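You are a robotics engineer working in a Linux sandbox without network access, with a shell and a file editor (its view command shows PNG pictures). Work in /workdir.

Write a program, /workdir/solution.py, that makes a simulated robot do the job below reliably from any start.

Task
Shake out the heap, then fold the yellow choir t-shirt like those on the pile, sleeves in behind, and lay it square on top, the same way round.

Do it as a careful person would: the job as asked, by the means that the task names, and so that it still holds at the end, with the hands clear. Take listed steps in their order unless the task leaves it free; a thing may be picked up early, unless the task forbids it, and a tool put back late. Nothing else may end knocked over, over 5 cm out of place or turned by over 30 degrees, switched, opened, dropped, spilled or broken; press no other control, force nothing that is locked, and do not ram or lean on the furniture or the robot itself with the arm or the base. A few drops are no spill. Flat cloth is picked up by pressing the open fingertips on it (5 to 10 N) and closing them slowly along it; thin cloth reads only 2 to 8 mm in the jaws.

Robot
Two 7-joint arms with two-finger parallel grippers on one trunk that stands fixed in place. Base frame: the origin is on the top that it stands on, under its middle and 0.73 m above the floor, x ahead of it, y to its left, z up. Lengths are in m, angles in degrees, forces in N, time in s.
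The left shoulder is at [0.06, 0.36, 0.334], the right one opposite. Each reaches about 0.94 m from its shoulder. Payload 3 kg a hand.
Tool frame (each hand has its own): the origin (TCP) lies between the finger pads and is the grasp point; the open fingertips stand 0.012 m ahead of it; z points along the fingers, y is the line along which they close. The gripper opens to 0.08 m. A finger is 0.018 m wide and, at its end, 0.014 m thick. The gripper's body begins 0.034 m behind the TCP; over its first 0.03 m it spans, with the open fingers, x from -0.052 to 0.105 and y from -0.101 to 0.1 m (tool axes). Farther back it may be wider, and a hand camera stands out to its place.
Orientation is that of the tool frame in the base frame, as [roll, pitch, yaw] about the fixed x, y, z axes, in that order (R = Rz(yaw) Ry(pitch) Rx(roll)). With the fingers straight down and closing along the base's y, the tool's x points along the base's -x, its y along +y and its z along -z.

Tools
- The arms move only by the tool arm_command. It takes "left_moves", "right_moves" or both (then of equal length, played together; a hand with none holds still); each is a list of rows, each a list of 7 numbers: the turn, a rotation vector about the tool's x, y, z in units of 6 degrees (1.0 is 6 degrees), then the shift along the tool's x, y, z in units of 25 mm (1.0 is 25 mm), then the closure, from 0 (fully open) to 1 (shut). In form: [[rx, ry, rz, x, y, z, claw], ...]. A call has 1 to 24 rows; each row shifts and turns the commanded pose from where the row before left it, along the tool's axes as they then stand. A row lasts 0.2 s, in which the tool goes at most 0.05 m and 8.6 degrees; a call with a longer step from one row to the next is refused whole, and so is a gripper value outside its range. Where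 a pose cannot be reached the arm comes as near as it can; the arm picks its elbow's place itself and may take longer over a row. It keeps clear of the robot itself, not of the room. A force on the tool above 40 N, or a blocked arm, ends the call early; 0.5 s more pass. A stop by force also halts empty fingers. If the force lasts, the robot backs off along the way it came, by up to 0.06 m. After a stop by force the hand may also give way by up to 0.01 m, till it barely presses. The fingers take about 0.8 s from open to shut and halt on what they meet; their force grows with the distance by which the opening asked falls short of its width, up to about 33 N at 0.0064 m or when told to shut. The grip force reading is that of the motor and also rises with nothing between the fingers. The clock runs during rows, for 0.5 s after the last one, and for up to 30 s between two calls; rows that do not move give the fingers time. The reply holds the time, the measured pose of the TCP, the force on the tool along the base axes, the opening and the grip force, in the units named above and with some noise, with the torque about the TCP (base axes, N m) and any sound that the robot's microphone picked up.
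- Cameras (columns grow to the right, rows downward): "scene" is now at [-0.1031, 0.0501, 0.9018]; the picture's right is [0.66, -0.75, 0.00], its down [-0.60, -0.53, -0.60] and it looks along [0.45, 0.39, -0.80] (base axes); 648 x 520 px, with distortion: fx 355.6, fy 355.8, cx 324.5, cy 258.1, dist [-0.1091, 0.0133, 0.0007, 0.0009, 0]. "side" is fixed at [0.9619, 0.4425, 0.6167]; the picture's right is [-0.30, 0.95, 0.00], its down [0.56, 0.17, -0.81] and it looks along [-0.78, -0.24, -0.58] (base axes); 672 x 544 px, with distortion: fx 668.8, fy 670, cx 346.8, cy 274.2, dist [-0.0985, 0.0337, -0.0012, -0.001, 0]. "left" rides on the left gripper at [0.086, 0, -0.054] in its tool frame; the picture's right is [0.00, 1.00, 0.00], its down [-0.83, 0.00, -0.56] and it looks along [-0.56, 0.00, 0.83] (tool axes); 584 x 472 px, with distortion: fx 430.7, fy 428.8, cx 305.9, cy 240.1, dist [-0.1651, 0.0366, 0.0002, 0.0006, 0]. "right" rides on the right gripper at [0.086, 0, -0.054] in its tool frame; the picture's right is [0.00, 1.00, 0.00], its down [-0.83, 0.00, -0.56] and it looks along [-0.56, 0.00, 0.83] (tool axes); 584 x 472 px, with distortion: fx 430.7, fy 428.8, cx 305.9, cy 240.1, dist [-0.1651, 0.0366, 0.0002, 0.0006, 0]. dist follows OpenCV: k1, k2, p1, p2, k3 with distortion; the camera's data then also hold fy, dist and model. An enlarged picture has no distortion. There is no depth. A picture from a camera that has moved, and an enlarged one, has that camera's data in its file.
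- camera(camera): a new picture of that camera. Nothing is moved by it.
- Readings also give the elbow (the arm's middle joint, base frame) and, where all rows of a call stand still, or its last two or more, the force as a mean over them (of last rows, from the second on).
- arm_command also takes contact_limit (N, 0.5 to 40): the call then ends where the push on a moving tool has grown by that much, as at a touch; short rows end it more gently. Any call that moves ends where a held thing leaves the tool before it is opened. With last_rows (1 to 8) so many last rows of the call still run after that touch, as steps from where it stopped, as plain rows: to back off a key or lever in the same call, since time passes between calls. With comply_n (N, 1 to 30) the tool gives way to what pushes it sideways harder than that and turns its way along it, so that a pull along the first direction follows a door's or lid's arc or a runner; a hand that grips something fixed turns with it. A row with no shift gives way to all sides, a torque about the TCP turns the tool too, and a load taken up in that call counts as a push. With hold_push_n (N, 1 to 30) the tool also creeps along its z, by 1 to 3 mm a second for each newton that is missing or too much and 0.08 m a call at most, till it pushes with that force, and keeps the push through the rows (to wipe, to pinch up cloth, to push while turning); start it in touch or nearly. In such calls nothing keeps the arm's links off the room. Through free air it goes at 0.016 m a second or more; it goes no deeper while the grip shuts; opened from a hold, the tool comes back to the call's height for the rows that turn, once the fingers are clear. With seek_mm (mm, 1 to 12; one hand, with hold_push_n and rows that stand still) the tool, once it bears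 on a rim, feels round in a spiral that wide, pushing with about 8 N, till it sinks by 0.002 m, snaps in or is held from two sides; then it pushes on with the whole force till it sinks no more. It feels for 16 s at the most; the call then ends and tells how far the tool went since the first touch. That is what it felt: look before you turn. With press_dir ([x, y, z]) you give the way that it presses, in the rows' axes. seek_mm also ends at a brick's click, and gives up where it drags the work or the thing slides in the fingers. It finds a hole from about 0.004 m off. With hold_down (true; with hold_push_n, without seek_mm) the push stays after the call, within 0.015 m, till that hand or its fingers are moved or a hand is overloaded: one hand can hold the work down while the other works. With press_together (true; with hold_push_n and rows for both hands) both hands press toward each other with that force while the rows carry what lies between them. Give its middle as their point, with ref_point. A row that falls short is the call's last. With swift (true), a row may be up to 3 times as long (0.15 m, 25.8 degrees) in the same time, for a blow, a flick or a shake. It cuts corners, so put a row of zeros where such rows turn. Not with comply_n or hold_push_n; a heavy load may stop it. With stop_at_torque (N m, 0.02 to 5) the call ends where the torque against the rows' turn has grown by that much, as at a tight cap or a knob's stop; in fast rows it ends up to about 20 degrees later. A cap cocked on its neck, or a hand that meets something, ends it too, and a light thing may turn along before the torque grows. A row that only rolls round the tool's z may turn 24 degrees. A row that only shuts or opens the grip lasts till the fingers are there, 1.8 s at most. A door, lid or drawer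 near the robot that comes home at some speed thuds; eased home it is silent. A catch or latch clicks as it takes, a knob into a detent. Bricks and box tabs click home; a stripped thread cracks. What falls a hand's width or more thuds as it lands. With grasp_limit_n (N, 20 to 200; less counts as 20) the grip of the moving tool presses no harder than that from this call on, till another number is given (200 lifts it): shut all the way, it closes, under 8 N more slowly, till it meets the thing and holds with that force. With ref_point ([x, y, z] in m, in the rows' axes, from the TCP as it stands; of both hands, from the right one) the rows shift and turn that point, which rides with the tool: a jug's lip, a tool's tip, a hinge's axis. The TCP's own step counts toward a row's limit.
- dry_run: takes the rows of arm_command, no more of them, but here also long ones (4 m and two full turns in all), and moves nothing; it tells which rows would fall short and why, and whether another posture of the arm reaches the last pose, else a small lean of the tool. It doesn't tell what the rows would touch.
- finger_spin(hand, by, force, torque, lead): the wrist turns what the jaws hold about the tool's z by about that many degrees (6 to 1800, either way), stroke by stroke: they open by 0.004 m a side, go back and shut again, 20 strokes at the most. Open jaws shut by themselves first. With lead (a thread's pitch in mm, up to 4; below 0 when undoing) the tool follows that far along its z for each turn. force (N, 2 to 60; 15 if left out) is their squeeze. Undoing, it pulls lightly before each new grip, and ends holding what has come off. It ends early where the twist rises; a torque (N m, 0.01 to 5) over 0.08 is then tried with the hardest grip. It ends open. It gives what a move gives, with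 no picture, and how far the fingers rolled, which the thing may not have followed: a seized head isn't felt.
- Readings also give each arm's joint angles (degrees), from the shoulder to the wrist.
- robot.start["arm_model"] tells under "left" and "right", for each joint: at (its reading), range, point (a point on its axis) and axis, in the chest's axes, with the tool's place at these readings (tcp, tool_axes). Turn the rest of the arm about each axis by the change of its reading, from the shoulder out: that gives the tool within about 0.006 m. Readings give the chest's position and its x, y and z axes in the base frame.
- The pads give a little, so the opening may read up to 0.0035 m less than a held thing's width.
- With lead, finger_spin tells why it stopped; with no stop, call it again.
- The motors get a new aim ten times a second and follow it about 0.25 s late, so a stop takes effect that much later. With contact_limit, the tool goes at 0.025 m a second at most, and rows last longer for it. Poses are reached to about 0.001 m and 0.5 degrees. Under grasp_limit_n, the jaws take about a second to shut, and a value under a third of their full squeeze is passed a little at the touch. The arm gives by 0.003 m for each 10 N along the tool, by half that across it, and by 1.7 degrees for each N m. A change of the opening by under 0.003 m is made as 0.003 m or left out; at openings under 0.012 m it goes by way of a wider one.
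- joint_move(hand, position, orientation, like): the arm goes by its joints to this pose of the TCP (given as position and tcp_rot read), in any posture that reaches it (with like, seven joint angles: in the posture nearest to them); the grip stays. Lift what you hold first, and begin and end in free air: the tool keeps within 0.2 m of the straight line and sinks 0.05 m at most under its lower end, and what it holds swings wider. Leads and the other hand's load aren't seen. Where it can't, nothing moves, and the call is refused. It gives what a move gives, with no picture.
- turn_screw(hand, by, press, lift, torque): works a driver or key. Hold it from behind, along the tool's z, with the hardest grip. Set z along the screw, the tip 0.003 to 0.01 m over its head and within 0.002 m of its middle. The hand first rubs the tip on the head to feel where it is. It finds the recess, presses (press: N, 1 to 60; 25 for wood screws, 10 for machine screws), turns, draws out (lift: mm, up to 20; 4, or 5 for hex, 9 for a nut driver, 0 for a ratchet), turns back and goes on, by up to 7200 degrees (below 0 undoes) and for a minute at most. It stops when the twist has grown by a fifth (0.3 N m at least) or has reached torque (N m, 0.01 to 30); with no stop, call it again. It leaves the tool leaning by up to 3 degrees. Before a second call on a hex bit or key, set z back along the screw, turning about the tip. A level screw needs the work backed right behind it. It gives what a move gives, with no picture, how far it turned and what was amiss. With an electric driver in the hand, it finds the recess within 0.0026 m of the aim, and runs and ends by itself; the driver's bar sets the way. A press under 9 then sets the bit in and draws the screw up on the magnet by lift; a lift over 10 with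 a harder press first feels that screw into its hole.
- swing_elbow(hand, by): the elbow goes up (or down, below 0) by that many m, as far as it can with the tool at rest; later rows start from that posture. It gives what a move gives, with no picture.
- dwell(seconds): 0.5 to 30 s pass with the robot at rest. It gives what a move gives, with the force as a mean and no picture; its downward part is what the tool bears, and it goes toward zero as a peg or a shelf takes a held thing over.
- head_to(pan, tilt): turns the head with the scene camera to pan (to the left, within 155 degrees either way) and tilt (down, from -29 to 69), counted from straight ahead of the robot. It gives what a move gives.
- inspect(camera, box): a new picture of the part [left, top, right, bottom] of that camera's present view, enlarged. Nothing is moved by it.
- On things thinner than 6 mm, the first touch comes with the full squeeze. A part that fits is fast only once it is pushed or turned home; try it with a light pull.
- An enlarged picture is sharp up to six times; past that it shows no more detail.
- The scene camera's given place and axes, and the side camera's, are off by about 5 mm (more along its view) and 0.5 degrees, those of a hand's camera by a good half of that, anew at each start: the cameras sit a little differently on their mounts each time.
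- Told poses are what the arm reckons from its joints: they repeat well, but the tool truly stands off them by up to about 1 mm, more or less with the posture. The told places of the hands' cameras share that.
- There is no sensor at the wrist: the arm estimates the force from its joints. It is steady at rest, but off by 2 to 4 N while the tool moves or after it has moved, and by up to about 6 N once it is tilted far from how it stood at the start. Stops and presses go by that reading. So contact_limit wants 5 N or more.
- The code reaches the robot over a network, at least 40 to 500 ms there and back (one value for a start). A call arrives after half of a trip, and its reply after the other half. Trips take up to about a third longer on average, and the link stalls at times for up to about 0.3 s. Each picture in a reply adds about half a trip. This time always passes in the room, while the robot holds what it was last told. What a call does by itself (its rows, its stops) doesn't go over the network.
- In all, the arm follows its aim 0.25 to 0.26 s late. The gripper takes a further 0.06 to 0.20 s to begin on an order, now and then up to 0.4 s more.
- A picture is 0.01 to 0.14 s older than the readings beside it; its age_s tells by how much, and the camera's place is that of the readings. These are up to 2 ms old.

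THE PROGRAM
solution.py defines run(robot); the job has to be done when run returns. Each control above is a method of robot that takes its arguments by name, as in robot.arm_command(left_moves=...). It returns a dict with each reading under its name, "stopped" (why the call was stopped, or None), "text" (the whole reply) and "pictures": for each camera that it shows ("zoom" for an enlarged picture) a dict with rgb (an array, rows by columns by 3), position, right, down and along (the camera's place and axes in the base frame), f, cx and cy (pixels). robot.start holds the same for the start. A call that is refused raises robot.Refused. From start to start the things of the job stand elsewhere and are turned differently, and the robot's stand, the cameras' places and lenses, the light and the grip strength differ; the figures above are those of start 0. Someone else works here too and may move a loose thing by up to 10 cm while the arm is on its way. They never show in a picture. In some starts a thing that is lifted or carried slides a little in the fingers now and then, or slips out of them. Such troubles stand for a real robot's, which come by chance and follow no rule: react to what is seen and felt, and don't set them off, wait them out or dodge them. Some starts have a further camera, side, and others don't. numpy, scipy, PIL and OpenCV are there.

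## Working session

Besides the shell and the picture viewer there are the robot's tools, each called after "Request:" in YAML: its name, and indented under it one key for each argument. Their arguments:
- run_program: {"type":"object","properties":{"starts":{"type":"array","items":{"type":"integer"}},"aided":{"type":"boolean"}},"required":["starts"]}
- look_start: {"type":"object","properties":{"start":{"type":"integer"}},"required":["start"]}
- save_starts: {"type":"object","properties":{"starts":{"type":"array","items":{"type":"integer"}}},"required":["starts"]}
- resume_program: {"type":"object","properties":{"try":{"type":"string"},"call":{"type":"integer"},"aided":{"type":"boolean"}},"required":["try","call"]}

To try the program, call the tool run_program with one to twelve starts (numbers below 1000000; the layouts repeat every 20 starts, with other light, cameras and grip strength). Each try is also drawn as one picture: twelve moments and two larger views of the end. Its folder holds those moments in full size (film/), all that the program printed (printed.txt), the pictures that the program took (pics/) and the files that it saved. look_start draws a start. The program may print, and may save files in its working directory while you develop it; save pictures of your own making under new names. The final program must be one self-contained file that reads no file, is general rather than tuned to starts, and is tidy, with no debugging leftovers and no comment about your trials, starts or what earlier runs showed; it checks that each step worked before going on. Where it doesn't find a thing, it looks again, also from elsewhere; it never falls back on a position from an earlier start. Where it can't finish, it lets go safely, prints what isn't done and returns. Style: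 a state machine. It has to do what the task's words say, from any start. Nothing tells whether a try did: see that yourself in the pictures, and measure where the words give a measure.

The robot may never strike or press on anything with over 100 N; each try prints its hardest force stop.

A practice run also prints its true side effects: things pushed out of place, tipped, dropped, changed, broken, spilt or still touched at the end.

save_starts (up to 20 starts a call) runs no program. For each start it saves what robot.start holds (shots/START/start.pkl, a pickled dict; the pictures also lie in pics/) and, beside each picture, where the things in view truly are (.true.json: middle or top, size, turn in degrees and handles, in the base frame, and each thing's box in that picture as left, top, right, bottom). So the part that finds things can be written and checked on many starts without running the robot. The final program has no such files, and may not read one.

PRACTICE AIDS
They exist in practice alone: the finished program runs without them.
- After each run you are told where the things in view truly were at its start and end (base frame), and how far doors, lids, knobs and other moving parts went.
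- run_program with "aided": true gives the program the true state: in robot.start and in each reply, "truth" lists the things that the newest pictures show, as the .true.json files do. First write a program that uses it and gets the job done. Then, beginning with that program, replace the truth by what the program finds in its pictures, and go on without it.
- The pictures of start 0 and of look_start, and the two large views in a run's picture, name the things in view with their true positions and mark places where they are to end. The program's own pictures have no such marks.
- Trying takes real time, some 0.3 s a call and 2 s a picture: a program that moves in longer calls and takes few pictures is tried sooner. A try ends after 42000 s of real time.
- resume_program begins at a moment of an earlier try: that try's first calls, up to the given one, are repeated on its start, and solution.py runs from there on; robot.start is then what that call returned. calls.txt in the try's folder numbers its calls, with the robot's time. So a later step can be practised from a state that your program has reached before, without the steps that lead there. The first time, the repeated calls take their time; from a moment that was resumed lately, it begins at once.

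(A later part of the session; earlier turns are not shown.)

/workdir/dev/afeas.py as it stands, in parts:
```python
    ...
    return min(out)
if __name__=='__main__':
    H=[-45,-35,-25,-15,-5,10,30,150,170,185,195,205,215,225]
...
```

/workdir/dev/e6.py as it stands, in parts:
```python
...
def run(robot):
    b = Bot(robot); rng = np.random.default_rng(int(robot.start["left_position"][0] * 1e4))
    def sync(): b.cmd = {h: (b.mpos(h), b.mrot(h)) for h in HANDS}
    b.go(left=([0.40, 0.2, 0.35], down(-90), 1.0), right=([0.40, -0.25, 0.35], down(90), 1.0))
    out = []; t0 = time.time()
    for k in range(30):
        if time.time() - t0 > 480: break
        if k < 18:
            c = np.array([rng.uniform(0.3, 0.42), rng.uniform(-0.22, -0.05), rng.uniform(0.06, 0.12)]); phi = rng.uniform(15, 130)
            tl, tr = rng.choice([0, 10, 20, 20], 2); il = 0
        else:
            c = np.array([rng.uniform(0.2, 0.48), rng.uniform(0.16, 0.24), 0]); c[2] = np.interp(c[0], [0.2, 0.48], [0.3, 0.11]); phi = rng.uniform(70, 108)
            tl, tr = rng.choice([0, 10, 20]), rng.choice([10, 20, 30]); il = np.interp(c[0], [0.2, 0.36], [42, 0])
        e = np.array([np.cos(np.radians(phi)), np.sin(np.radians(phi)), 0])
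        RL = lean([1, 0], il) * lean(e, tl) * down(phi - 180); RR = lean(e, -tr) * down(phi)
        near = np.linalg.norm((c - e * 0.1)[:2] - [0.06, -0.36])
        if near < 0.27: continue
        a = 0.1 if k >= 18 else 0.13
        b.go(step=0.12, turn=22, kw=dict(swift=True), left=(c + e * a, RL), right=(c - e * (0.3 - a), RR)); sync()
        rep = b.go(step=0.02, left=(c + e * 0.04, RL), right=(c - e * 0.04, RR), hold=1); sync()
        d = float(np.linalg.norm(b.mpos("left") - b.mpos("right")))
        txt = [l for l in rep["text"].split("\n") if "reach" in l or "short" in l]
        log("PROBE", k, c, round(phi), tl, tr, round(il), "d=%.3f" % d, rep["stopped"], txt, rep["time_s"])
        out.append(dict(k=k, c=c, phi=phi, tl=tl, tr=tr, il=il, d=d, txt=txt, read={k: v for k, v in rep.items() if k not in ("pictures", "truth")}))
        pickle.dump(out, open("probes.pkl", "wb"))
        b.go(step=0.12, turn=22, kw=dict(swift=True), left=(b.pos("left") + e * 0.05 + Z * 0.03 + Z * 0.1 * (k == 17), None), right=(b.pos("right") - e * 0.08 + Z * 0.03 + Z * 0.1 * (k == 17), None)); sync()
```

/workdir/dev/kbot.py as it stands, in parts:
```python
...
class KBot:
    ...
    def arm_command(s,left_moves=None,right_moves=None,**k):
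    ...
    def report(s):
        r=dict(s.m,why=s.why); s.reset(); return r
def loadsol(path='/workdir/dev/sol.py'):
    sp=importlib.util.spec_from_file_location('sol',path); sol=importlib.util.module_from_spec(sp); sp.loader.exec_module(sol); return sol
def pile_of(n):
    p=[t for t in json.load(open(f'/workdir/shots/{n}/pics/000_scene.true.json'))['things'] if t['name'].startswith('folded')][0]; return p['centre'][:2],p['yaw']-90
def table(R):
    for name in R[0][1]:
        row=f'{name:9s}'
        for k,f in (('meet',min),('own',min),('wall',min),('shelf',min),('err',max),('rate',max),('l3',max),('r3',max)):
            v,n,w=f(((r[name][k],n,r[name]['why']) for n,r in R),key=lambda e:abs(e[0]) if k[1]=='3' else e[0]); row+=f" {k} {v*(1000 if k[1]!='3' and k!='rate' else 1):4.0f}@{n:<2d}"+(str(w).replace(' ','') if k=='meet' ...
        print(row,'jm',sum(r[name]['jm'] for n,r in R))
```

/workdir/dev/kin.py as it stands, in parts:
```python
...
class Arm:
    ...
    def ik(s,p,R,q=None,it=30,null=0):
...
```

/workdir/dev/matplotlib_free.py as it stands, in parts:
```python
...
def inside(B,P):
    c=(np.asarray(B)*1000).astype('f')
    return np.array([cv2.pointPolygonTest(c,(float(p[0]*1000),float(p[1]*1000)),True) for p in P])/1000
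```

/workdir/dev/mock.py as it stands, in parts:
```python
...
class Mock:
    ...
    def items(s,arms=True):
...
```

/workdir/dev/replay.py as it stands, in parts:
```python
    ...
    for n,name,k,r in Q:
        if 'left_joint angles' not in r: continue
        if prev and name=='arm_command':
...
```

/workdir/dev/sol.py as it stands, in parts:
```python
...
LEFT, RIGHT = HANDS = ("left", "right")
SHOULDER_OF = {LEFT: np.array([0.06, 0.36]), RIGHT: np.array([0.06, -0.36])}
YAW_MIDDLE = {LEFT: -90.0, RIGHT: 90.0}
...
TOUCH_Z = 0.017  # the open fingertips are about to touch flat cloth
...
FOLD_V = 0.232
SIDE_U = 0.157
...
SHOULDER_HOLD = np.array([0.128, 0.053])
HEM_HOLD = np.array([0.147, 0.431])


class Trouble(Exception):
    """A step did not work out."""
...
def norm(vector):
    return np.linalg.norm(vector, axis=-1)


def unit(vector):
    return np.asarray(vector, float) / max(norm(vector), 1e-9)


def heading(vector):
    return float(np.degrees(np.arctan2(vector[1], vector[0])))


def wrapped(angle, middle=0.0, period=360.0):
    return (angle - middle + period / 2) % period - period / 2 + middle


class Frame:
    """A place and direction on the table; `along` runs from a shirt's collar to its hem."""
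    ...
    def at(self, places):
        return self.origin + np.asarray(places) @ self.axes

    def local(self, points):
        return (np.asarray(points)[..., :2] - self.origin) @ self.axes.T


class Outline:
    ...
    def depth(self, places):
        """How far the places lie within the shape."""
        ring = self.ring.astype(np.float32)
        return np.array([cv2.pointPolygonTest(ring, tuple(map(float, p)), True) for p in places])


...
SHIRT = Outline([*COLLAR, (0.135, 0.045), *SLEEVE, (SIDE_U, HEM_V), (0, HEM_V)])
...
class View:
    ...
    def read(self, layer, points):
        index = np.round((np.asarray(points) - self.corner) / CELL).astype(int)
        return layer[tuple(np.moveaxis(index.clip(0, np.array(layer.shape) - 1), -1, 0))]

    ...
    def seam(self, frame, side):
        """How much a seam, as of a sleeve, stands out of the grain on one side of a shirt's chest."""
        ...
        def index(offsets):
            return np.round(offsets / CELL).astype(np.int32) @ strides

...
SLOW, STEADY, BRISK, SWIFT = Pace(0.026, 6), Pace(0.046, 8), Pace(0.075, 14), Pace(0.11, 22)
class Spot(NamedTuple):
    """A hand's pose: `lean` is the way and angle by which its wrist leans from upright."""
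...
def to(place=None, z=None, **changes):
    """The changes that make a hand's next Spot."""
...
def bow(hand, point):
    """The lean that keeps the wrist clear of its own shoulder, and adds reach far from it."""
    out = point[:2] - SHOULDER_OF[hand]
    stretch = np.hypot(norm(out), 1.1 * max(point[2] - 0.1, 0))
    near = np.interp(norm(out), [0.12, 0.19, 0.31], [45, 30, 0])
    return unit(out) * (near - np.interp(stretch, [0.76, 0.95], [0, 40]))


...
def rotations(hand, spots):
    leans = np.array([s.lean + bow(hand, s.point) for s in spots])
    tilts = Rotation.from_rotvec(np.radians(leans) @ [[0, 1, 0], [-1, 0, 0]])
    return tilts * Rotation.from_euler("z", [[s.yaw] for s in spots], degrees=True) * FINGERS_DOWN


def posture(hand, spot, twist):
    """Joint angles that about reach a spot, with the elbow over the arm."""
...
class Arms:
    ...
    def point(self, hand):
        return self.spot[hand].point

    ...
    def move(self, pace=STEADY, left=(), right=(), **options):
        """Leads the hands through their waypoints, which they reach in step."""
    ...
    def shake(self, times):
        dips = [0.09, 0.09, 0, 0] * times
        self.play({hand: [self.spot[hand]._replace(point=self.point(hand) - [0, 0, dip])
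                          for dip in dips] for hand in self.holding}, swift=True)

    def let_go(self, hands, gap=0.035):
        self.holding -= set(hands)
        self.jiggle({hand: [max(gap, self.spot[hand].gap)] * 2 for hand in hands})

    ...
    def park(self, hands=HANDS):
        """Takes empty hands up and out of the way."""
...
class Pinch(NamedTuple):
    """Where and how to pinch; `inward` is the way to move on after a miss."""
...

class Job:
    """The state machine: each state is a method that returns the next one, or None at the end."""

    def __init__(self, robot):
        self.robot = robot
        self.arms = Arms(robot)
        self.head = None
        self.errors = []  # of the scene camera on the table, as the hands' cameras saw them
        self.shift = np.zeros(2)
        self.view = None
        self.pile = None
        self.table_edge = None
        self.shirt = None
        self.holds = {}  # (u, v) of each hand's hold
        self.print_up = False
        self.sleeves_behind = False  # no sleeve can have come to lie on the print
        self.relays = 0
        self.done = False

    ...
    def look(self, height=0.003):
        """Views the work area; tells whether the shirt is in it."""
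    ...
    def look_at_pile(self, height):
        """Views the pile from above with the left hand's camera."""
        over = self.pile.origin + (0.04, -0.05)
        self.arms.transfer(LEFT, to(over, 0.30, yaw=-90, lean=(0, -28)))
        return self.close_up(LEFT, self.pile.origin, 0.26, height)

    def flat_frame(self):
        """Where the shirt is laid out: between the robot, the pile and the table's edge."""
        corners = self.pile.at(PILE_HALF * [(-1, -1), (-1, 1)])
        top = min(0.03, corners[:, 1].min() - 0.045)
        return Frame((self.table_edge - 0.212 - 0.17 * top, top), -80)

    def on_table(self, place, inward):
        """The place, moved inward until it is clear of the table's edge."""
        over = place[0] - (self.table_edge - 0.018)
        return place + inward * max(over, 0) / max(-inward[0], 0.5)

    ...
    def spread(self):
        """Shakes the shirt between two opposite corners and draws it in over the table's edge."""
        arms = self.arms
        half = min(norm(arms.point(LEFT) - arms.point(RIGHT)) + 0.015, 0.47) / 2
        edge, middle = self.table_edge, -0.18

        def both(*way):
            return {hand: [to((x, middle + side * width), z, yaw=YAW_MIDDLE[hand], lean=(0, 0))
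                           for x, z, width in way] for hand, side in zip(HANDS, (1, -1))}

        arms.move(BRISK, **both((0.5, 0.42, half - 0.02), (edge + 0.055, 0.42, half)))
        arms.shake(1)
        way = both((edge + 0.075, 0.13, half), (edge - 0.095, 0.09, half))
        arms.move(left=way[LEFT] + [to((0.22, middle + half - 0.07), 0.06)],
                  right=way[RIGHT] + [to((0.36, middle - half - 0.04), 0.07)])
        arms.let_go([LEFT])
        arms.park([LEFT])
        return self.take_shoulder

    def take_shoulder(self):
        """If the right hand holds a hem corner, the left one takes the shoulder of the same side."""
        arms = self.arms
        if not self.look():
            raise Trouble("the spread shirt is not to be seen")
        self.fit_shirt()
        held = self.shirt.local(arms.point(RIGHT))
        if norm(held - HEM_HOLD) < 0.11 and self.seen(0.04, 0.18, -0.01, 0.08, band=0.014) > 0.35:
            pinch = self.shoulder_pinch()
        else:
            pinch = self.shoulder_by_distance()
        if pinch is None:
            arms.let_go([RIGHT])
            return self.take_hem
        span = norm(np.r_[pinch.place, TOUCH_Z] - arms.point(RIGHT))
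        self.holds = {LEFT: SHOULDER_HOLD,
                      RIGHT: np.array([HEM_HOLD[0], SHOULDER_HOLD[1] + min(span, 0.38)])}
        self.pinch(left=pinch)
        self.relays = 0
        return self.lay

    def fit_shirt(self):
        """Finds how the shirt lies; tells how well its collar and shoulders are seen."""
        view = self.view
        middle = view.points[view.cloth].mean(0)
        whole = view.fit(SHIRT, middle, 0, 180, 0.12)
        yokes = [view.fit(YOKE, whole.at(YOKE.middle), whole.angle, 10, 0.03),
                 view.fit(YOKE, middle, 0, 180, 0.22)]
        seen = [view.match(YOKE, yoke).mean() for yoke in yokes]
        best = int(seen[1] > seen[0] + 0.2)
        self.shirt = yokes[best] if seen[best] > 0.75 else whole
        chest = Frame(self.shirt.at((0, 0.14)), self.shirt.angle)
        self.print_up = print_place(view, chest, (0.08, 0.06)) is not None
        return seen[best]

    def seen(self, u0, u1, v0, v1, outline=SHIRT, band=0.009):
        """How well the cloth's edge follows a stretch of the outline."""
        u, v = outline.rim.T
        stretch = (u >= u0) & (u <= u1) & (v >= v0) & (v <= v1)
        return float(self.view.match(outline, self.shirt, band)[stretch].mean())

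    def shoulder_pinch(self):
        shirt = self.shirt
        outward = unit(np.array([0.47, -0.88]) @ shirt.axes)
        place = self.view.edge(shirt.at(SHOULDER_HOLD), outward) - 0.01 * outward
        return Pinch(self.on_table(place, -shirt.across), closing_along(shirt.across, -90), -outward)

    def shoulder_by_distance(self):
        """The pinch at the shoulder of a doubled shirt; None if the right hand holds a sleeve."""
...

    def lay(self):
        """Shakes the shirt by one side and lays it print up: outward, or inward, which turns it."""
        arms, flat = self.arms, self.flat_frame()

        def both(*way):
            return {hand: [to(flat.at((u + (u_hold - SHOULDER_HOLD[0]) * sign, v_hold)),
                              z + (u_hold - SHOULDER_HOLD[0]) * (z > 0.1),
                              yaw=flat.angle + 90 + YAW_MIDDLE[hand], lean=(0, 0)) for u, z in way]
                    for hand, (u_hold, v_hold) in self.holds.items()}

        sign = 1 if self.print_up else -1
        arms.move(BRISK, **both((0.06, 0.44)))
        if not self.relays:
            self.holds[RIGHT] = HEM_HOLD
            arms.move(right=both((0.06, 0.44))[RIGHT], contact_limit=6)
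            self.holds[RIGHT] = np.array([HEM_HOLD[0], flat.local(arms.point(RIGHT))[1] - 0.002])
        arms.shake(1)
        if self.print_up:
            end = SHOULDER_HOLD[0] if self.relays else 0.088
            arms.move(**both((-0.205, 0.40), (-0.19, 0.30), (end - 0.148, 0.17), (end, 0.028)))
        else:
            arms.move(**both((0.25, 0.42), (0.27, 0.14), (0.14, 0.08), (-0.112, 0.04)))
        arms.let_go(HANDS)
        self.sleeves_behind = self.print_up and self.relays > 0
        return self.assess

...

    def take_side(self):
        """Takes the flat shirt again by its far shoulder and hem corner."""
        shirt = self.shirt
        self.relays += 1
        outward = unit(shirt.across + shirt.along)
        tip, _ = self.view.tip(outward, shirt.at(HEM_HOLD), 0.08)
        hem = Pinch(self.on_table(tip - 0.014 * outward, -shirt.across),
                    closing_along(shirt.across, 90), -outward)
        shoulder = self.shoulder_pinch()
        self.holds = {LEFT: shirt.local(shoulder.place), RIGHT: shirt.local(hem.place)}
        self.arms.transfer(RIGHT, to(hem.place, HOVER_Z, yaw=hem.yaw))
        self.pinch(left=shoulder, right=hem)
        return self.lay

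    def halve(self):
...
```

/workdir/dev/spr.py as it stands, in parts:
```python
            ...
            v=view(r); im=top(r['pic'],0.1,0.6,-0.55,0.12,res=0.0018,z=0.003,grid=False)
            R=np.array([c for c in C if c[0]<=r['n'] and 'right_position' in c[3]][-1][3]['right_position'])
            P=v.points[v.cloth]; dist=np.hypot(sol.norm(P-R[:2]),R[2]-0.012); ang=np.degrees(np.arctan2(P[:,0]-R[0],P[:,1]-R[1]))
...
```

```bash
cd /workdir/dev; cat > /tmp/reach.py <<'E'
import sys; sys.path.insert(0,'/workdir/dev')
from kbot import *
sol=loadsol()
for n in range(20):
    j=sol.Job(KBot(n)); j.pile=sol.Frame(*pile_of(n)); j.table_edge=0.545; f=j.flat_frame(); c=j.pile.at(sol.PILE_HALF*[(-1,-1),(-1,1)])
    print(n,np.round(f.origin,3),np.round(c,2).tolist(),end=' | ' if n%2==0 else '\n')
b=KBot(0); a=b.arm['left']
for extra in (0,10,20):
    row=[]
    for y in (-0.34,-0.36,-0.38,-0.40,-0.42,-0.44):
        p=np.array([0.525,y,0.41]); out=sol.unit(p[:2]-sol.SHOULDER_OF['left']); sp=sol.Spot(p,-160,-extra*out,0)
        q,e,er,P=a.ik(p,sol.rotations('left',[sp])[0].as_matrix(),q=np.radians(sol.posture('left',sp,0)),it=100)
        row.append(f"{y}: lean{sol.norm(sp.lean+sol.bow('left',p)):.0f} e{e*1000:.0f} q4 {np.degrees(q[3]):.0f} q6 {np.degrees(q[5]):.0f}")
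    print(extra,' | '.join(row))
print(np.degrees(a.lim).round())
E
python /tmp/reach.py
```

```text
0 [0.328 0.03 ] [[0.2, 0.1], [0.43, 0.12]] | 1 [0.328 0.03 ] [[0.25, 0.11], [0.48, 0.14]]
2 [0.328 0.03 ] [[0.2, 0.15], [0.42, 0.13]] | 3 [0.328 0.03 ] [[0.27, 0.07], [0.5, 0.09]]
4 [0.328 0.03 ] [[0.22, 0.08], [0.44, 0.1]] | 5 [ 0.335 -0.012] [[0.19, 0.12], [0.4, 0.03]]
6 [0.328 0.03 ] [[0.26, 0.11], [0.49, 0.15]] | 7 [0.332 0.005] [[0.25, 0.05], [0.47, 0.12]]
8 [0.328 0.03 ] [[0.23, 0.11], [0.46, 0.14]] | 9 [0.328 0.03 ] [[0.25, 0.07], [0.47, 0.11]]
10 [0.328 0.03 ] [[0.19, 0.12], [0.42, 0.14]] | 11 [0.328 0.03 ] [[0.24, 0.11], [0.47, 0.14]]
12 [0.328 0.03 ] [[0.19, 0.16], [0.41, 0.1]] | 13 [0.332 0.006] [[0.18, 0.14], [0.39, 0.05]]
14 [0.328 0.03 ] [[0.21, 0.15], [0.44, 0.11]] | 15 [0.328 0.03 ] [[0.23, 0.09], [0.46, 0.14]]
16 [0.33  0.015] [[0.19, 0.11], [0.42, 0.06]] | 17 [0.328 0.03 ] [[0.2, 0.14], [0.43, 0.09]]
18 [0.328 0.03 ] [[0.16, 0.1], [0.39, 0.08]] | 19 [0.328 0.03 ] [[0.17, 0.12], [0.39, 0.08]]
0 -0.34: lean31 e0 q4 59 q6 50 | -0.36: lean34 e0 q4 56 q6 47 | -0.38: lean38 e0 q4 51 q6 45 | -0.4: lean40 e0 q4 42 q6 45 | -0.42: lean40 e9 q4 22 q6 53 | -0.44: lean40 e23 q4 27 q6 49
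10 -0.34: lean41 e0 q4 73 q6 31 | -0.36: lean44 e0 q4 70 q6 28 | -0.38: lean48 e0 q4 66 q6 26 | -0.4: lean50 e0 q4 59 q6 25 | -0.42: lean50 e0 q4 48 q6 30 | -0.44: lean50 e5 q4 31 q6 37
20 -0.34: lean51 e0 q4 82 q6 15 | -0.36: lean54 e0 q4 78 q6 12 | -0.38: lean58 e0 q4 73 q6 9 | -0.4: lean60 e0 q4 67 q6 8 | -0.42: lean60 e0 q4 58 q6 12 | -0.44: lean60 e0 q4 46 q6 18
[[-164.  164.]
 [ -99.   99.]
 [-164.  164.]
 [   6.  174.]
 [-164.  164.]
 [ -33.  179.]
 [-209.  119.]]
```

```bash
cd /workdir; python - <<'E'
p='dev/sol.py'; s=open(p).read()
def rep(a,b,n=1):
    global s
    assert s.count(a)==n,(s.count(a),a)
    s=s.replace(a,b)
def between(a,b,new):
    global s
    i=s.index(a); j=s.index(b,i); s=s[:i]+new+s[j:]
rep("np.interp(stretch, [0.76, 0.95], [0, 40])","np.interp(stretch, [0.76, 0.99], [0, 50])")
rep('''        self.sleeves_behind = False  # no sleeve can have come to lie on the print
        self.relays = 0
''','''        self.lays = 0  # since the shirt last hung from one hand
''')
rep("        self.sleeves_behind = False\n","        self.lays = 0\n")
rep("        return self.take_shoulder\n","        return self.choose_holds\n")
rep('''class Job:
    """The state''','''def shoulder_grip(hand, line):
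    """Yaw and lean at a shoulder; `line` is the heading from the right hand to the left one."""
    side = 1 if hand == LEFT else -1
    slant = np.interp(line, [-15, 20, 120, 160], [15, 0, 0, 15])
    return {"yaw": line - 90 - 90 * side, "lean": side * slant * Frame((0, 0), line).along}


class Job:
    """The state''')
between("    def take_shoulder(self):","    def fit_shirt(self):",'''    def choose_holds(self):
        """Adds a shoulder to the hem corner in the right hand, unless other holds serve better."""
        arms = self.arms
        if not self.look():
            raise Trouble("the spread shirt is not to be seen")
        shoulders_show = self.fit_shirt() > 0.8
        by_hem = norm(self.shirt.local(arms.point(RIGHT)) - HEM_HOLD) < 0.11
        if shoulders_show and (self.within_reach(self.face) or not by_hem):
            arms.let_go([RIGHT])
            return self.assess
        if by_hem and self.seen(0.04, 0.18, -0.01, 0.08, band=0.014) > 0.35:
            pinch = self.shoulder_pinch()
        else:
            pinch = self.shoulder_by_distance()
        if pinch is None:
            arms.let_go([RIGHT])
            return self.take_hem
        span = norm(np.r_[pinch.place, TOUCH_Z] - arms.point(RIGHT))
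        self.holds = {LEFT: SHOULDER_HOLD,
                      RIGHT: np.array([HEM_HOLD[0], SHOULDER_HOLD[1] + min(span, 0.38)])}
        self.pinch(left=pinch)
        return self.lay_by_side

    @property
    def face(self):
        """The side of the shirt, as the sign of u, that the left hand needs to lay it print up."""
        return 1 if self.print_up else -1

    def within_reach(self, side):
        """Whether the left hand can take that shoulder and the right hand the other one."""
        return abs(wrapped(heading(side * self.shirt.across) - 88)) < 110

''')
between("    def lay(self):","    def take_side(self):",'''    def lay_by_side(self):
        """Shakes the shirt by one side and lays it print up: outward, or inward, which turns it."""
        arms, flat = self.arms, self.flat_frame()

        def both(*way):
            return {hand: [to(flat.at((u + (u_hold - SHOULDER_HOLD[0]) * self.face, v_hold)),
                              z + (u_hold - SHOULDER_HOLD[0]) * (z > 0.1),
                              yaw=flat.angle + 90 + YAW_MIDDLE[hand], lean=(0, 0)) for u, z in way]
                    for hand, (u_hold, v_hold) in self.holds.items()}

        arms.move(BRISK, **both((0.06, 0.44)))
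        if not self.lays:
            self.holds[RIGHT] = HEM_HOLD
            arms.move(right=both((0.06, 0.44))[RIGHT], contact_limit=6)
            self.holds[RIGHT] = np.array([HEM_HOLD[0], flat.local(arms.point(RIGHT))[1] - 0.002])
        arms.shake(1)
        if self.print_up:
            end = SHOULDER_HOLD[0] if self.lays else 0.1
            arms.move(**both((-0.205, 0.40), (-0.19, 0.30), (end - 0.148, 0.17), (end, 0.028)))
        else:
            arms.move(**both((0.25, 0.42), (0.27, 0.14), (0.14, 0.08), (-0.112, 0.04)))
        arms.let_go(HANDS)
        return self.assess

    def take_shoulders(self):
        """Takes the shirt by both shoulders."""
        shirt = self.shirt
        left = self.face if self.within_reach(self.face) else -self.face
        line = wrapped(heading(left * shirt.across), 90)
        pinches = {}
        for hand, side in zip(HANDS, (left, -left)):
            rim = self.view.edge(shirt.at((side * 0.124, 0.039)), -shirt.along, 0.02)
            pinches[hand] = Pinch(self.on_table(rim + 0.012 * shirt.along, -side * shirt.across),
                                  inward=shirt.along, **shoulder_grip(hand, line))
        self.pinch(**pinches)
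        return self.lay_by_shoulders

    def lay_by_shoulders(self):
        """Shakes the shirt by its shoulders and lays it out, hem first."""
        arms, flat = self.arms, self.flat_frame()
        left, right = (arms.point(hand)[:2] for hand in HANDS)
        half, taken = norm(left - right) / 2 + 0.002, wrapped(heading(left - right), 90)

        def both(*way):
            return {hand: [to(Frame(centre, line).at((0, side * half)), z,
                              **shoulder_grip(hand, line)) for centre, line, z in way]
                    for hand, side in zip(HANDS, (1, -1))}

        start, high = (left + right) / 2, np.array([0.41, -0.17])
        arms.move(BRISK, **both((start, taken, 0.1), *[
            (start + (high - start) * k, taken + (60 - taken) * k, 0.15 + 0.4 * min(2 * k, 1))
            for k in np.linspace(0.2, 1, 5)]))
        arms.shake(2)
        square = flat.angle + 90
        arms.move(**both((flat.at((0, 0.36)), 36, 0.45), (flat.at((0, 0.465)), 22, 0.425),
                         (flat.at((0, 0.44)), 20, 0.365), (flat.at((0, 0.33)), square, 0.27),
                         (flat.at((0, 0.16)), square, 0.13), (flat.at((0, 0.05)), square, 0.028)))
        arms.let_go(HANDS)
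        return self.assess

    def assess(self):
        """Looks at the shirt on the table and chooses how to go on."""
        self.arms.park()
        if not self.look():
            return self.search
        view = self.view
        self.lays += 1
        if view.area < 0.04:
            return self.take_heap
        if self.fit_shirt() < 0.75 or self.lays > 5:
            return self.take_hem if view.area > 0.055 else self.take_heap
        shirt, flat = self.shirt, self.flat_frame()
        miss = norm(shirt.at((-SIDE_U, FOLD_V)) - flat.at((-SIDE_U, FOLD_V)))
        if (abs(wrapped(shirt.angle - flat.angle)) > 25 or miss > 0.12
                or self.seen(-0.11, 0.11, 0.4, 0.5, band=0.035) < 0.75):
            return self.take_shoulders
        if not self.print_up:
            return self.take_shoulders if self.within_reach(-1) else self.take_side
        if view.seam(shirt, 1) > SEAM:
            return self.take_hem
        if view.seam(shirt, -1) > SEAM or miss > 0.04 or not self.lies_flat():
            return self.take_side
        return self.halve

    def lies_flat(self):
        body = SHIRT.inside[np.abs(SHIRT.inside[:, 0]) < 0.11]
        body = body[SHIRT.depth(body) > 0.025]
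        return (self.view.read(self.view.bare, self.shirt.at(body)).sum() <= 2
                and self.seen(-0.2, 0.2, 0.225, 0.25, band=0.033) > 0.85
                and self.seen(-0.1, 0.1, 0.4, 0.5, band=0.024) > 0.8)

''')
rep("        self.relays += 1\n","")
rep('''        self.pinch(left=shoulder, right=hem)
        return self.lay
''','''        self.pinch(left=shoulder, right=hem)
        return self.lay_by_side
''')
rep("HEM_HOLD = np.array([0.147, 0.431])\n","HEM_HOLD = np.array([0.147, 0.429])\nSEAM = 5.5\n")
open(p,'w').write(s)
E
cat > dev/keval.py <<'E'
from kbot import *
from multiprocessing import Pool
class FakeView:
    height=0.003; area=0.1; points=np.zeros((1,2)); cloth=np.array([True])
    def edge(self,p,o,span=0): return p
def one(n):
    sol=loadsol(); b=KBot(n); job=sol.Job(b); arms=job.arms; job.pile=sol.Frame(*pile_of(n)); job.table_edge=0.545; job.view=FakeView(); R={}
    arms.shake=lambda n:None; job.aimed=lambda p:p; job.close_up=lambda *a:None; job.look=lambda *a:True; job.seen=lambda *a:1; job.fit_halved=lambda:0.232; sol.find_pile=lambda *a:(job.pile,1)
    def step(name,f):
        if PICK and not any(name.startswith(k) for k in PICK): return
        f(); R[name]=b.report()
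    arms.park(); b.report(); flat=job.flat_frame(); job.view.tip=lambda o,near,r=0:(near+0.013*o,0)
    for name,o,ang,up in (('A',(0.41,-0.03),-120,False),('A2',(0.36,-0.02),-100,False),('Aup',(0.37,-0.02),-111,True),('Aflat',flat.origin,-80,True),('Aflip',flat.origin,-74,False),('AC',(0.52,-0.28),164,True),('Afar',(0.46,-0.05),-132,False),('Anear',(0.28,-0.03),-64,True),('Adiag',(0.2,-0.08),-24,True)):
        job.shirt=sol.Frame(o,ang); job.print_up=up; step(name+'t',job.take_shoulders); step(name+'l',job.lay_by_shoulders); step(name+'p',arms.park)
    job.holds={'left':sol.SHOULDER_HOLD,'right':sol.HEM_HOLD}; job.print_up=False
    step('Sinward',job.lay_by_side); step('Spark1',arms.park); job.print_up=True; step('Sfirst',job.lay_by_side); step('Spark1b',arms.park); job.lays=1; job.shirt=sol.Frame(flat.at((-0.045,0)),-80); step('Ssideb',job.take_side); step('Soutb',job.lay_by_side); step('Spark1c',arms.park); job.shirt=sol.Frame(flat.at((0.028,0)),flat.angle)
    step('Sside',job.take_side); step('Soutward',job.lay_by_side); step('Spark2',arms.park)
    for name,d,a in (('Hin',(-0.03,0),0),('Hlow',(0,0.035),0),('Hturn',(0.02,0),-8),('Hturn2',(-0.04,0),10)):
        job.shirt=sol.Frame(flat.at(d),flat.angle+a); step(name,job.halve); step(name+'p',arms.park)
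    job.shirt=flat
    step('Fhalve',job.halve); step('Ffold',job.take_fold); step('Fstack',job.stack); step('Fpat',job.pat); step('Fpark3',lambda:(job.look_at_pile(0),arms.park()))
    return n,R
PICK=sys.argv[2].split(',') if len(sys.argv)>2 else None
if __name__=='__main__':
    N=eval(sys.argv[1]) if len(sys.argv)>1 else range(20)
    with Pool(2) as p: R=p.map(one,N)
    table(R)
E
cd dev; time python keval.py "(0,5,13,18)" A,H
```

```text
At        meet  101@5 (6,5) own  129@0  wall  132@18 shelf  215@0  err    0@18 rate   38@18 l3   36@18 r3  -16@18 jm 4
Al        meet  -35@5 (5,6) own   55@18 wall   15@18 shelf  195@18 err    0@5  rate   84@13 l3  -18@18 r3  164@13 jm 0
Ap        meet   19@18(5,6) own   78@18 wall   53@5  shelf  209@18 err    0@0  rate   89@13 l3  -11@18 r3  120@18 jm 8
A2t       meet  106@5 (6,5) own  129@18 wall  123@18 shelf  212@0  err    0@13 rate   45@0  l3   61@18 r3  -17@18 jm 4
A2l       meet  -44@13(5,6) own   53@0  wall   13@18 shelf  201@18 err    1@5  rate   78@13 l3  -39@0  r3  162@13 jm 0
A2p       meet    8@0 (5,6) own   79@0  wall   55@5  shelf  209@18 err    0@0  rate   86@13 l3  -32@0  r3  120@18 jm 8
Aupt      meet   55@13(5,6) own   74@18 wall   59@0  shelf  148@18 err    0@13 rate   78@18 l3  -11@18 r3  144@5  jm 4
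Aupl      meet  -30@5 (5,6) own   49@5  wall   -8@5  shelf   73@5  err    0@5  rate   58@5  l3    8@5  r3  130@5  jm 0
Aupp      meet   23@0 (5,6) own   90@5  wall  133@18 shelf  164@5  err    0@13 rate   23@5  l3    5@5  r3  -32@5  jm 8
Aflatt    meet   41@13(5,6) own   78@13 wall   52@13 shelf  216@18 err    0@13 rate   28@13 l3  -12@0  r3   85@18 jm 4
Aflatl    meet  -30@5 (5,6) own   32@5  wall   11@13 shelf   -4@5  err    0@5  rate   34@5  l3    7@5  r3  -52@5  jm 0
Aflatp    meet   23@0 (5,6) own   83@5  wall  133@18 shelf  162@5  err    0@13 rate   31@5  l3    5@5  r3  -37@5  jm 8
Aflipt    meet   48@5 (6,5) own  136@18 wall  124@18 shelf  210@0  err    0@5  rate   53@0  l3   64@0  r3  -16@13 jm 0
Aflipl    meet  -55@0 (5,6) own   52@0  wall   13@18 shelf  205@18 err    1@5  rate   76@13 l3  -68@0  r3  162@13 jm 0
Aflipp    meet   -9@0 (5,6) own   80@5  wall   55@5  shelf  209@18 err    0@18 rate   85@13 l3  -57@0  r3   79@0  jm 8
ACt       meet   67@18(5,5) own  161@0  wall  153@0  shelf  213@18 err    0@18 rate   21@13 l3   -7@0  r3  -18@18 jm 0
ACl       meet  -25@5 (5,6) own   53@0  wall   14@18 shelf  202@18 err    0@5  rate   80@13 l3   15@5  r3  163@13 jm 0
ACp       meet   27@0 (5,6) own   80@5  wall   53@5  shelf  209@18 err    0@18 rate   86@13 l3   14@5  r3   80@0  jm 8
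Afart     meet   73@5 (6,5) own  176@18 wall  145@18 shelf  217@0  err    0@18 rate   26@18 l3   19@18 r3  -16@18 jm 0
Afarl     meet  -20@5 (5,6) own   56@0  wall   15@18 shelf  194@18 err    0@5  rate   80@13 l3   25@18 r3  162@13 jm 0
Afarp     meet   33@0 (5,6) own   79@0  wall   54@5  shelf  209@18 err    0@5  rate   86@13 l3   27@13 r3  120@0  jm 8
Aneart    meet    7@13(5,6) own   73@18 wall   51@5  shelf  213@5  err    0@18 rate   27@0  l3  -10@0  r3   64@5  jm 4
Anearl    meet  -28@5 (5,6) own   32@5  wall   16@5  shelf   -5@5  err    0@5  rate   35@5  l3   10@5  r3  -53@5  jm 0
Anearp    meet   24@0 (5,6) own   83@5  wall  133@18 shelf  162@5  err    0@13 rate   32@5  l3    8@5  r3  -38@5  jm 8
Adiagt    meet   23@18(6,6) own   65@18 wall   73@0  shelf  216@18 err    0@18 rate   31@18 l3    8@13 r3   41@5  jm 4
Adiagl    meet  -25@0 (5,6) own   45@0  wall   -5@5  shelf  128@5  err    0@5  rate   90@13 l3   16@5  r3  164@13 jm 0
Adiagp    meet   27@0 (5,6) own   84@0  wall  104@18 shelf  165@5  err    0@18 rate   82@18 l3   15@5  r3  163@13 jm 8
Hin       meet   -7@13(5,6) own   34@5  wall   78@0  shelf   57@5  err    0@0  rate   58@5  l3  -11@0  r3  -68@5  jm 4
Hinp      meet   91@13(5,5) own  164@5  wall  133@18 shelf  193@5  err    0@18 rate   44@5  l3   -5@5  r3  -76@13 jm 8
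Hlow      meet    2@5 (5,6) own   61@0  wall   60@5  shelf   97@0  err    0@13 rate   38@5  l3  -10@18 r3  -42@0  jm 4
Hlowp     meet   99@0 (5,5) own  193@5  wall  133@18 shelf  204@0  err    0@0  rate   22@0  l3   -6@5  r3  -47@0  jm 8
Hturn     meet   -6@5 (5,6) own   27@0  wall  -31@18 shelf   71@5  err    2@13 rate   95@18 l3  -11@0  r3 -140@18 jm 4
Hturnp    meet   89@0 (5,5) own  172@0  wall  133@18 shelf  195@0  err    0@18 rate   40@0  l3   -5@5  r3  -81@18 jm 8
Hturn2    meet   13@5 (5,6) own   68@5  wall   65@5  shelf  102@0  err    0@18 rate   28@18 l3  -11@0  r3  -38@0  jm 4
Hturn2p   meet  102@0 (5,5) own  193@0  wall  133@18 shelf  205@0  err    0@5  rate   20@0  l3   -5@5  r3  -44@0  jm 8
real	0m10.763s
user	0m19.388s
sys	0m0.162s
```

```bash
cd /workdir/dev; cat > trace.py <<'E'
from kbot import *
from keval import FakeView
def trace(b):
    def ac(left_moves=None,right_moves=None,**k):
        n=len(left_moves or right_moves)
        for j in range(n):
            r=KBot.arm_command(b,left_moves and left_moves[j:j+1],right_moves and right_moves[j:j+1]); m=b.report()
            print(np.round(r['left_position'],2),np.round(r['left_joint angles']).astype(int),np.round(r['right_position'],2),np.round(r['right_joint angles']).astype(int),*[f"{k}{m[k]*1000:.0f}" for k in('meet','own','wall','shelf')],m['why'])
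        print('--'); return r
    b.arm_command=ac
if __name__=='__main__':
    n=int(sys.argv[1]); o,ang,up=eval(sys.argv[2])
    sol=loadsol(); b=KBot(n); job=sol.Job(b); arms=job.arms; job.pile=sol.Frame(*pile_of(n)); job.table_edge=0.545; job.view=FakeView()
    arms.shake=lambda n:None; job.aimed=lambda p:p; arms.park(); job.shirt=sol.Frame(o,ang); job.print_up=up; job.take_shoulders(); trace(b); job.lay_by_shoulders()
E
python trace.py 0 "(0.41,-0.03),-120,False"
```

```text
[ 0.28 -0.01  0.06] [ 68  17 -14 152 -38   2  64] [ 0.49 -0.14  0.06] [  26   22    0  134   18   31 -140] meet13 own129 wall20 shelf209 (8, 8)
[ 0.28 -0.01  0.1 ] [ 62   8  -5 155 -31   8  56] [ 0.49 -0.14  0.1 ] [  26   16   -1  135   16   36 -138] meet105 own159 wall256 shelf312 (6, 5)
[ 0.29 -0.01  0.17] [ 58  -5   0 155 -10  22  32] [ 0.49 -0.15  0.17] [  28    5   -3  139   12   42 -129] meet89 own174 wall236 shelf298 (6, 5)
[ 0.3  -0.    0.24] [ 60 -14  -2 151  -5  37  19] [ 0.48 -0.17  0.24] [  27   -6   -4  140    7   50 -120] meet81 own197 wall210 shelf269 (6, 5)
[ 0.31 -0.    0.31] [ 61 -20  -5 145  -3  51  10] [ 0.47 -0.19  0.31] [  26  -15   -4  138    4   58 -112] meet78 own224 wall177 shelf239 (6, 5)
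[0.32 0.   0.36] [ 61 -21  -6 137  -3  61   3] [ 0.46 -0.2   0.36] [  24  -20   -4  135    2   66 -106] meet74 own249 wall150 shelf225 (6, 5)
[0.33 0.   0.42] [ 62 -21  -8 128  -3  71  -4] [ 0.45 -0.21  0.42] [  23  -25   -3  131    0   74 -100] meet74 own269 wall129 shelf214 (6, 5)
[0.34 0.   0.47] [ 62 -19  -9 118  -3  80 -12] [ 0.45 -0.23  0.47] [ 21 -27  -2 126  -1  81 -94] meet77 own284 wall114 shelf206 (6, 5)
[ 0.37 -0.    0.51] [ 63 -15 -11 109  -3  86 -22] [ 0.43 -0.24  0.51] [ 19 -30  -1 122  -1  88 -87] meet89 own294 wall100 shelf200 (6, 5)
[ 0.39 -0.01  0.55] [ 64 -11 -13  98  -2  92 -34] [ 0.41 -0.26  0.55] [ 17 -32   0 118   0  94 -79] meet106 own306 wall90 shelf198 (6, 5)
[ 0.41 -0.02  0.55] [ 64  -7 -15  94  -2  93 -44] [ 0.4  -0.26  0.55] [ 15 -35   1 120   0  95 -72] meet110 own294 wall75 shelf195 (5, 5)
[ 0.43 -0.03  0.55] [ 63  -2 -17  89  -1  93 -55] [ 0.38 -0.27  0.55] [ 13 -38   2 122   1  96 -64] meet106 own285 wall59 shelf196 (5, 5)
[ 0.45 -0.05  0.55] [ 63   3 -18  83   1  94 -66] [ 0.36 -0.28  0.55] [ 10 -41   3 124   2  97 -56] meet98 own277 wall47 shelf200 (5, 5)
[ 0.47 -0.06  0.55] [ 62   7 -18  78   2  93 -76] [ 0.35 -0.28  0.55] [  8 -42   5 123   3 101 -48] meet93 own273 wall42 shelf208 (5, 5)
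--
[ 0.48 -0.1   0.53] [ 62  11 -17  77   3  88 -79] [ 0.34 -0.3   0.53] [  6 -43   4 126   2 103 -46] meet79 own254 wall37 shelf210 (5, 5)
[ 0.48 -0.14  0.51] [ 63  14 -16  76   4  83 -82] [ 0.32 -0.33  0.51] [  4 -44   2 129   1 105 -45] meet68 own236 wall33 shelf212 (5, 5)
[ 0.48 -0.18  0.49] [ 63  18 -14  75   5  78 -85] [ 0.31 -0.35  0.49] [  2 -44   0 133   0 106 -44] meet62 own217 wall29 shelf215 (5, 5)
[ 0.49 -0.21  0.47] [ 63  22 -13  73   6  72 -89] [ 0.3  -0.37  0.47] [  0 -45  -2 136  -1 107 -43] meet61 own197 wall25 shelf219 (5, 5)
[ 0.49 -0.25  0.45] [ 64  26 -12  71   6  66 -92] [ 0.29 -0.4   0.45] [ -3 -46  -4 139  -2 106 -42] meet65 own180 wall23 shelf223 (5, 5)
[ 0.5  -0.28  0.44] [ 63  29 -11  69   7  59 -95] [ 0.29 -0.42  0.44] [ -5 -46  -6 140  -3 104 -41] meet72 own180 wall22 shelf226 (5, 5)
[ 0.51 -0.32  0.44] [ 63  34 -10  65   7  53 -98] [ 0.29 -0.44  0.44] [ -7 -47  -8 141  -4 102 -41] meet80 own177 wall21 shelf230 (5, 5)
[ 0.52 -0.35  0.43] [  63   39   -9   60    7   47 -100] [ 0.29 -0.46  0.43] [ -8 -47 -10 142  -5  99 -40] meet81 own175 wall21 shelf234 (5, 8)
[ 0.52 -0.38  0.43] [  62   45   -8   53    8   42 -103] [ 0.29 -0.47  0.43] [-10 -48 -11 143  -6  96 -39] meet76 own173 wall20 shelf239 (5, 8)
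[ 0.52 -0.37  0.4 ] [  62   45   -8   56    7   44 -104] [ 0.29 -0.46  0.4 ] [-10 -48 -10 148  -6  94 -37] meet69 own151 wall20 shelf240 (5, 8)
[ 0.52 -0.36  0.37] [  62   45   -8   58    7   46 -106] [ 0.29 -0.45  0.37] [-10 -47  -9 152  -5  92 -34] meet63 own131 wall21 shelf241 (5, 8)
[ 0.52 -0.34  0.34] [  61   43   -7   61    7   51 -109] [ 0.28 -0.41  0.34] [ -9 -47  -4 156  -2  91 -28] meet44 own110 wall20 shelf242 (5, 5)
[ 0.51 -0.32  0.32] [  60   43   -6   63    7   56 -112] [ 0.27 -0.38  0.32] [ -7 -48   1 159   1  90 -22] meet25 own91 wall19 shelf243 (5, 5)
[ 0.51 -0.3   0.29] [  58   42   -5   65    8   60 -116] [ 0.27 -0.35  0.29] [ -5 -48   7 163   4  87 -14] meet8 own73 wall17 shelf245 (5, 6)
[ 0.51 -0.27  0.27] [  57   43   -5   66    8   65 -119] [ 0.26 -0.32  0.27] [ -1 -48  14 166   8  83  -7] meet-25 own61 wall15 shelf246 (5, 6)
[ 0.5  -0.24  0.24] [  56   43   -5   68    7   71 -120] [ 0.26 -0.28  0.24] [  3 -47  21 169  12  77   0] meet-34 own55 wall21 shelf244 (5, 6)
[ 0.5  -0.21  0.21] [  55   38   -5   81    8   64 -122] [ 0.25 -0.25  0.21] [  7 -44  28 171  17  70   6] meet-29 own62 wall32 shelf243 (5, 6)
[ 0.49 -0.17  0.19] [  55   34   -5   92    8   57 -124] [ 0.24 -0.22  0.19] [ 11 -40  34 172  22  60  12] meet-17 own80 wall50 shelf231 (5, 6)
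[ 0.48 -0.14  0.16] [  54   31   -6  100    9   51 -127] [ 0.24 -0.18  0.16] [ 11 -36  45 173  30  50  15] meet0 own72 wall69 shelf235 (5, 6)
[ 0.48 -0.11  0.13] [  53   30   -6  108    9   45 -129] [ 0.23 -0.15  0.13] [ 12 -27  52 173  34  36  20] meet19 own67 wall99 shelf241 (5, 6)
[ 0.47 -0.08  0.1 ] [  52   29   -6  113   10   40 -131] [ 0.23 -0.12  0.1 ] [  8 -17  60 173  34  22  24] meet36 own64 wall144 shelf260 (5, 6)
[ 0.47 -0.05  0.08] [  50   29   -6  118   11   35 -134] [ 0.22 -0.1   0.08] [-23  -4  87 173  10   5  44] meet51 own56 wall219 shelf292 (5, 6)
[ 0.46 -0.02  0.05] [  49   30   -5  122   12   31 -136] [ 0.22 -0.07  0.05] [-82 -11 154 167  26   2  36] meet50 own123 wall222 shelf307 (5, 6)
[0.46 0.   0.03] [  47   31   -5  126   13   26 -139] [ 0.21 -0.04  0.03] [-82 -20 161 158  54   3  16] meet49 own169 wall202 shelf321 (5, 6)
--
[0.46 0.   0.03] [  47   31   -4  126   13   26 -139] [ 0.21 -0.04  0.03] [-82 -20 161 158  54   3  16] meet47 own170 wall202 shelf321 (5, 6)
[0.46 0.   0.03] [  47   31   -5  126   13   26 -139] [ 0.21 -0.04  0.03] [-82 -20 161 158  54   3  16] meet49 own169 wall202 shelf321 (5, 6)
--
```

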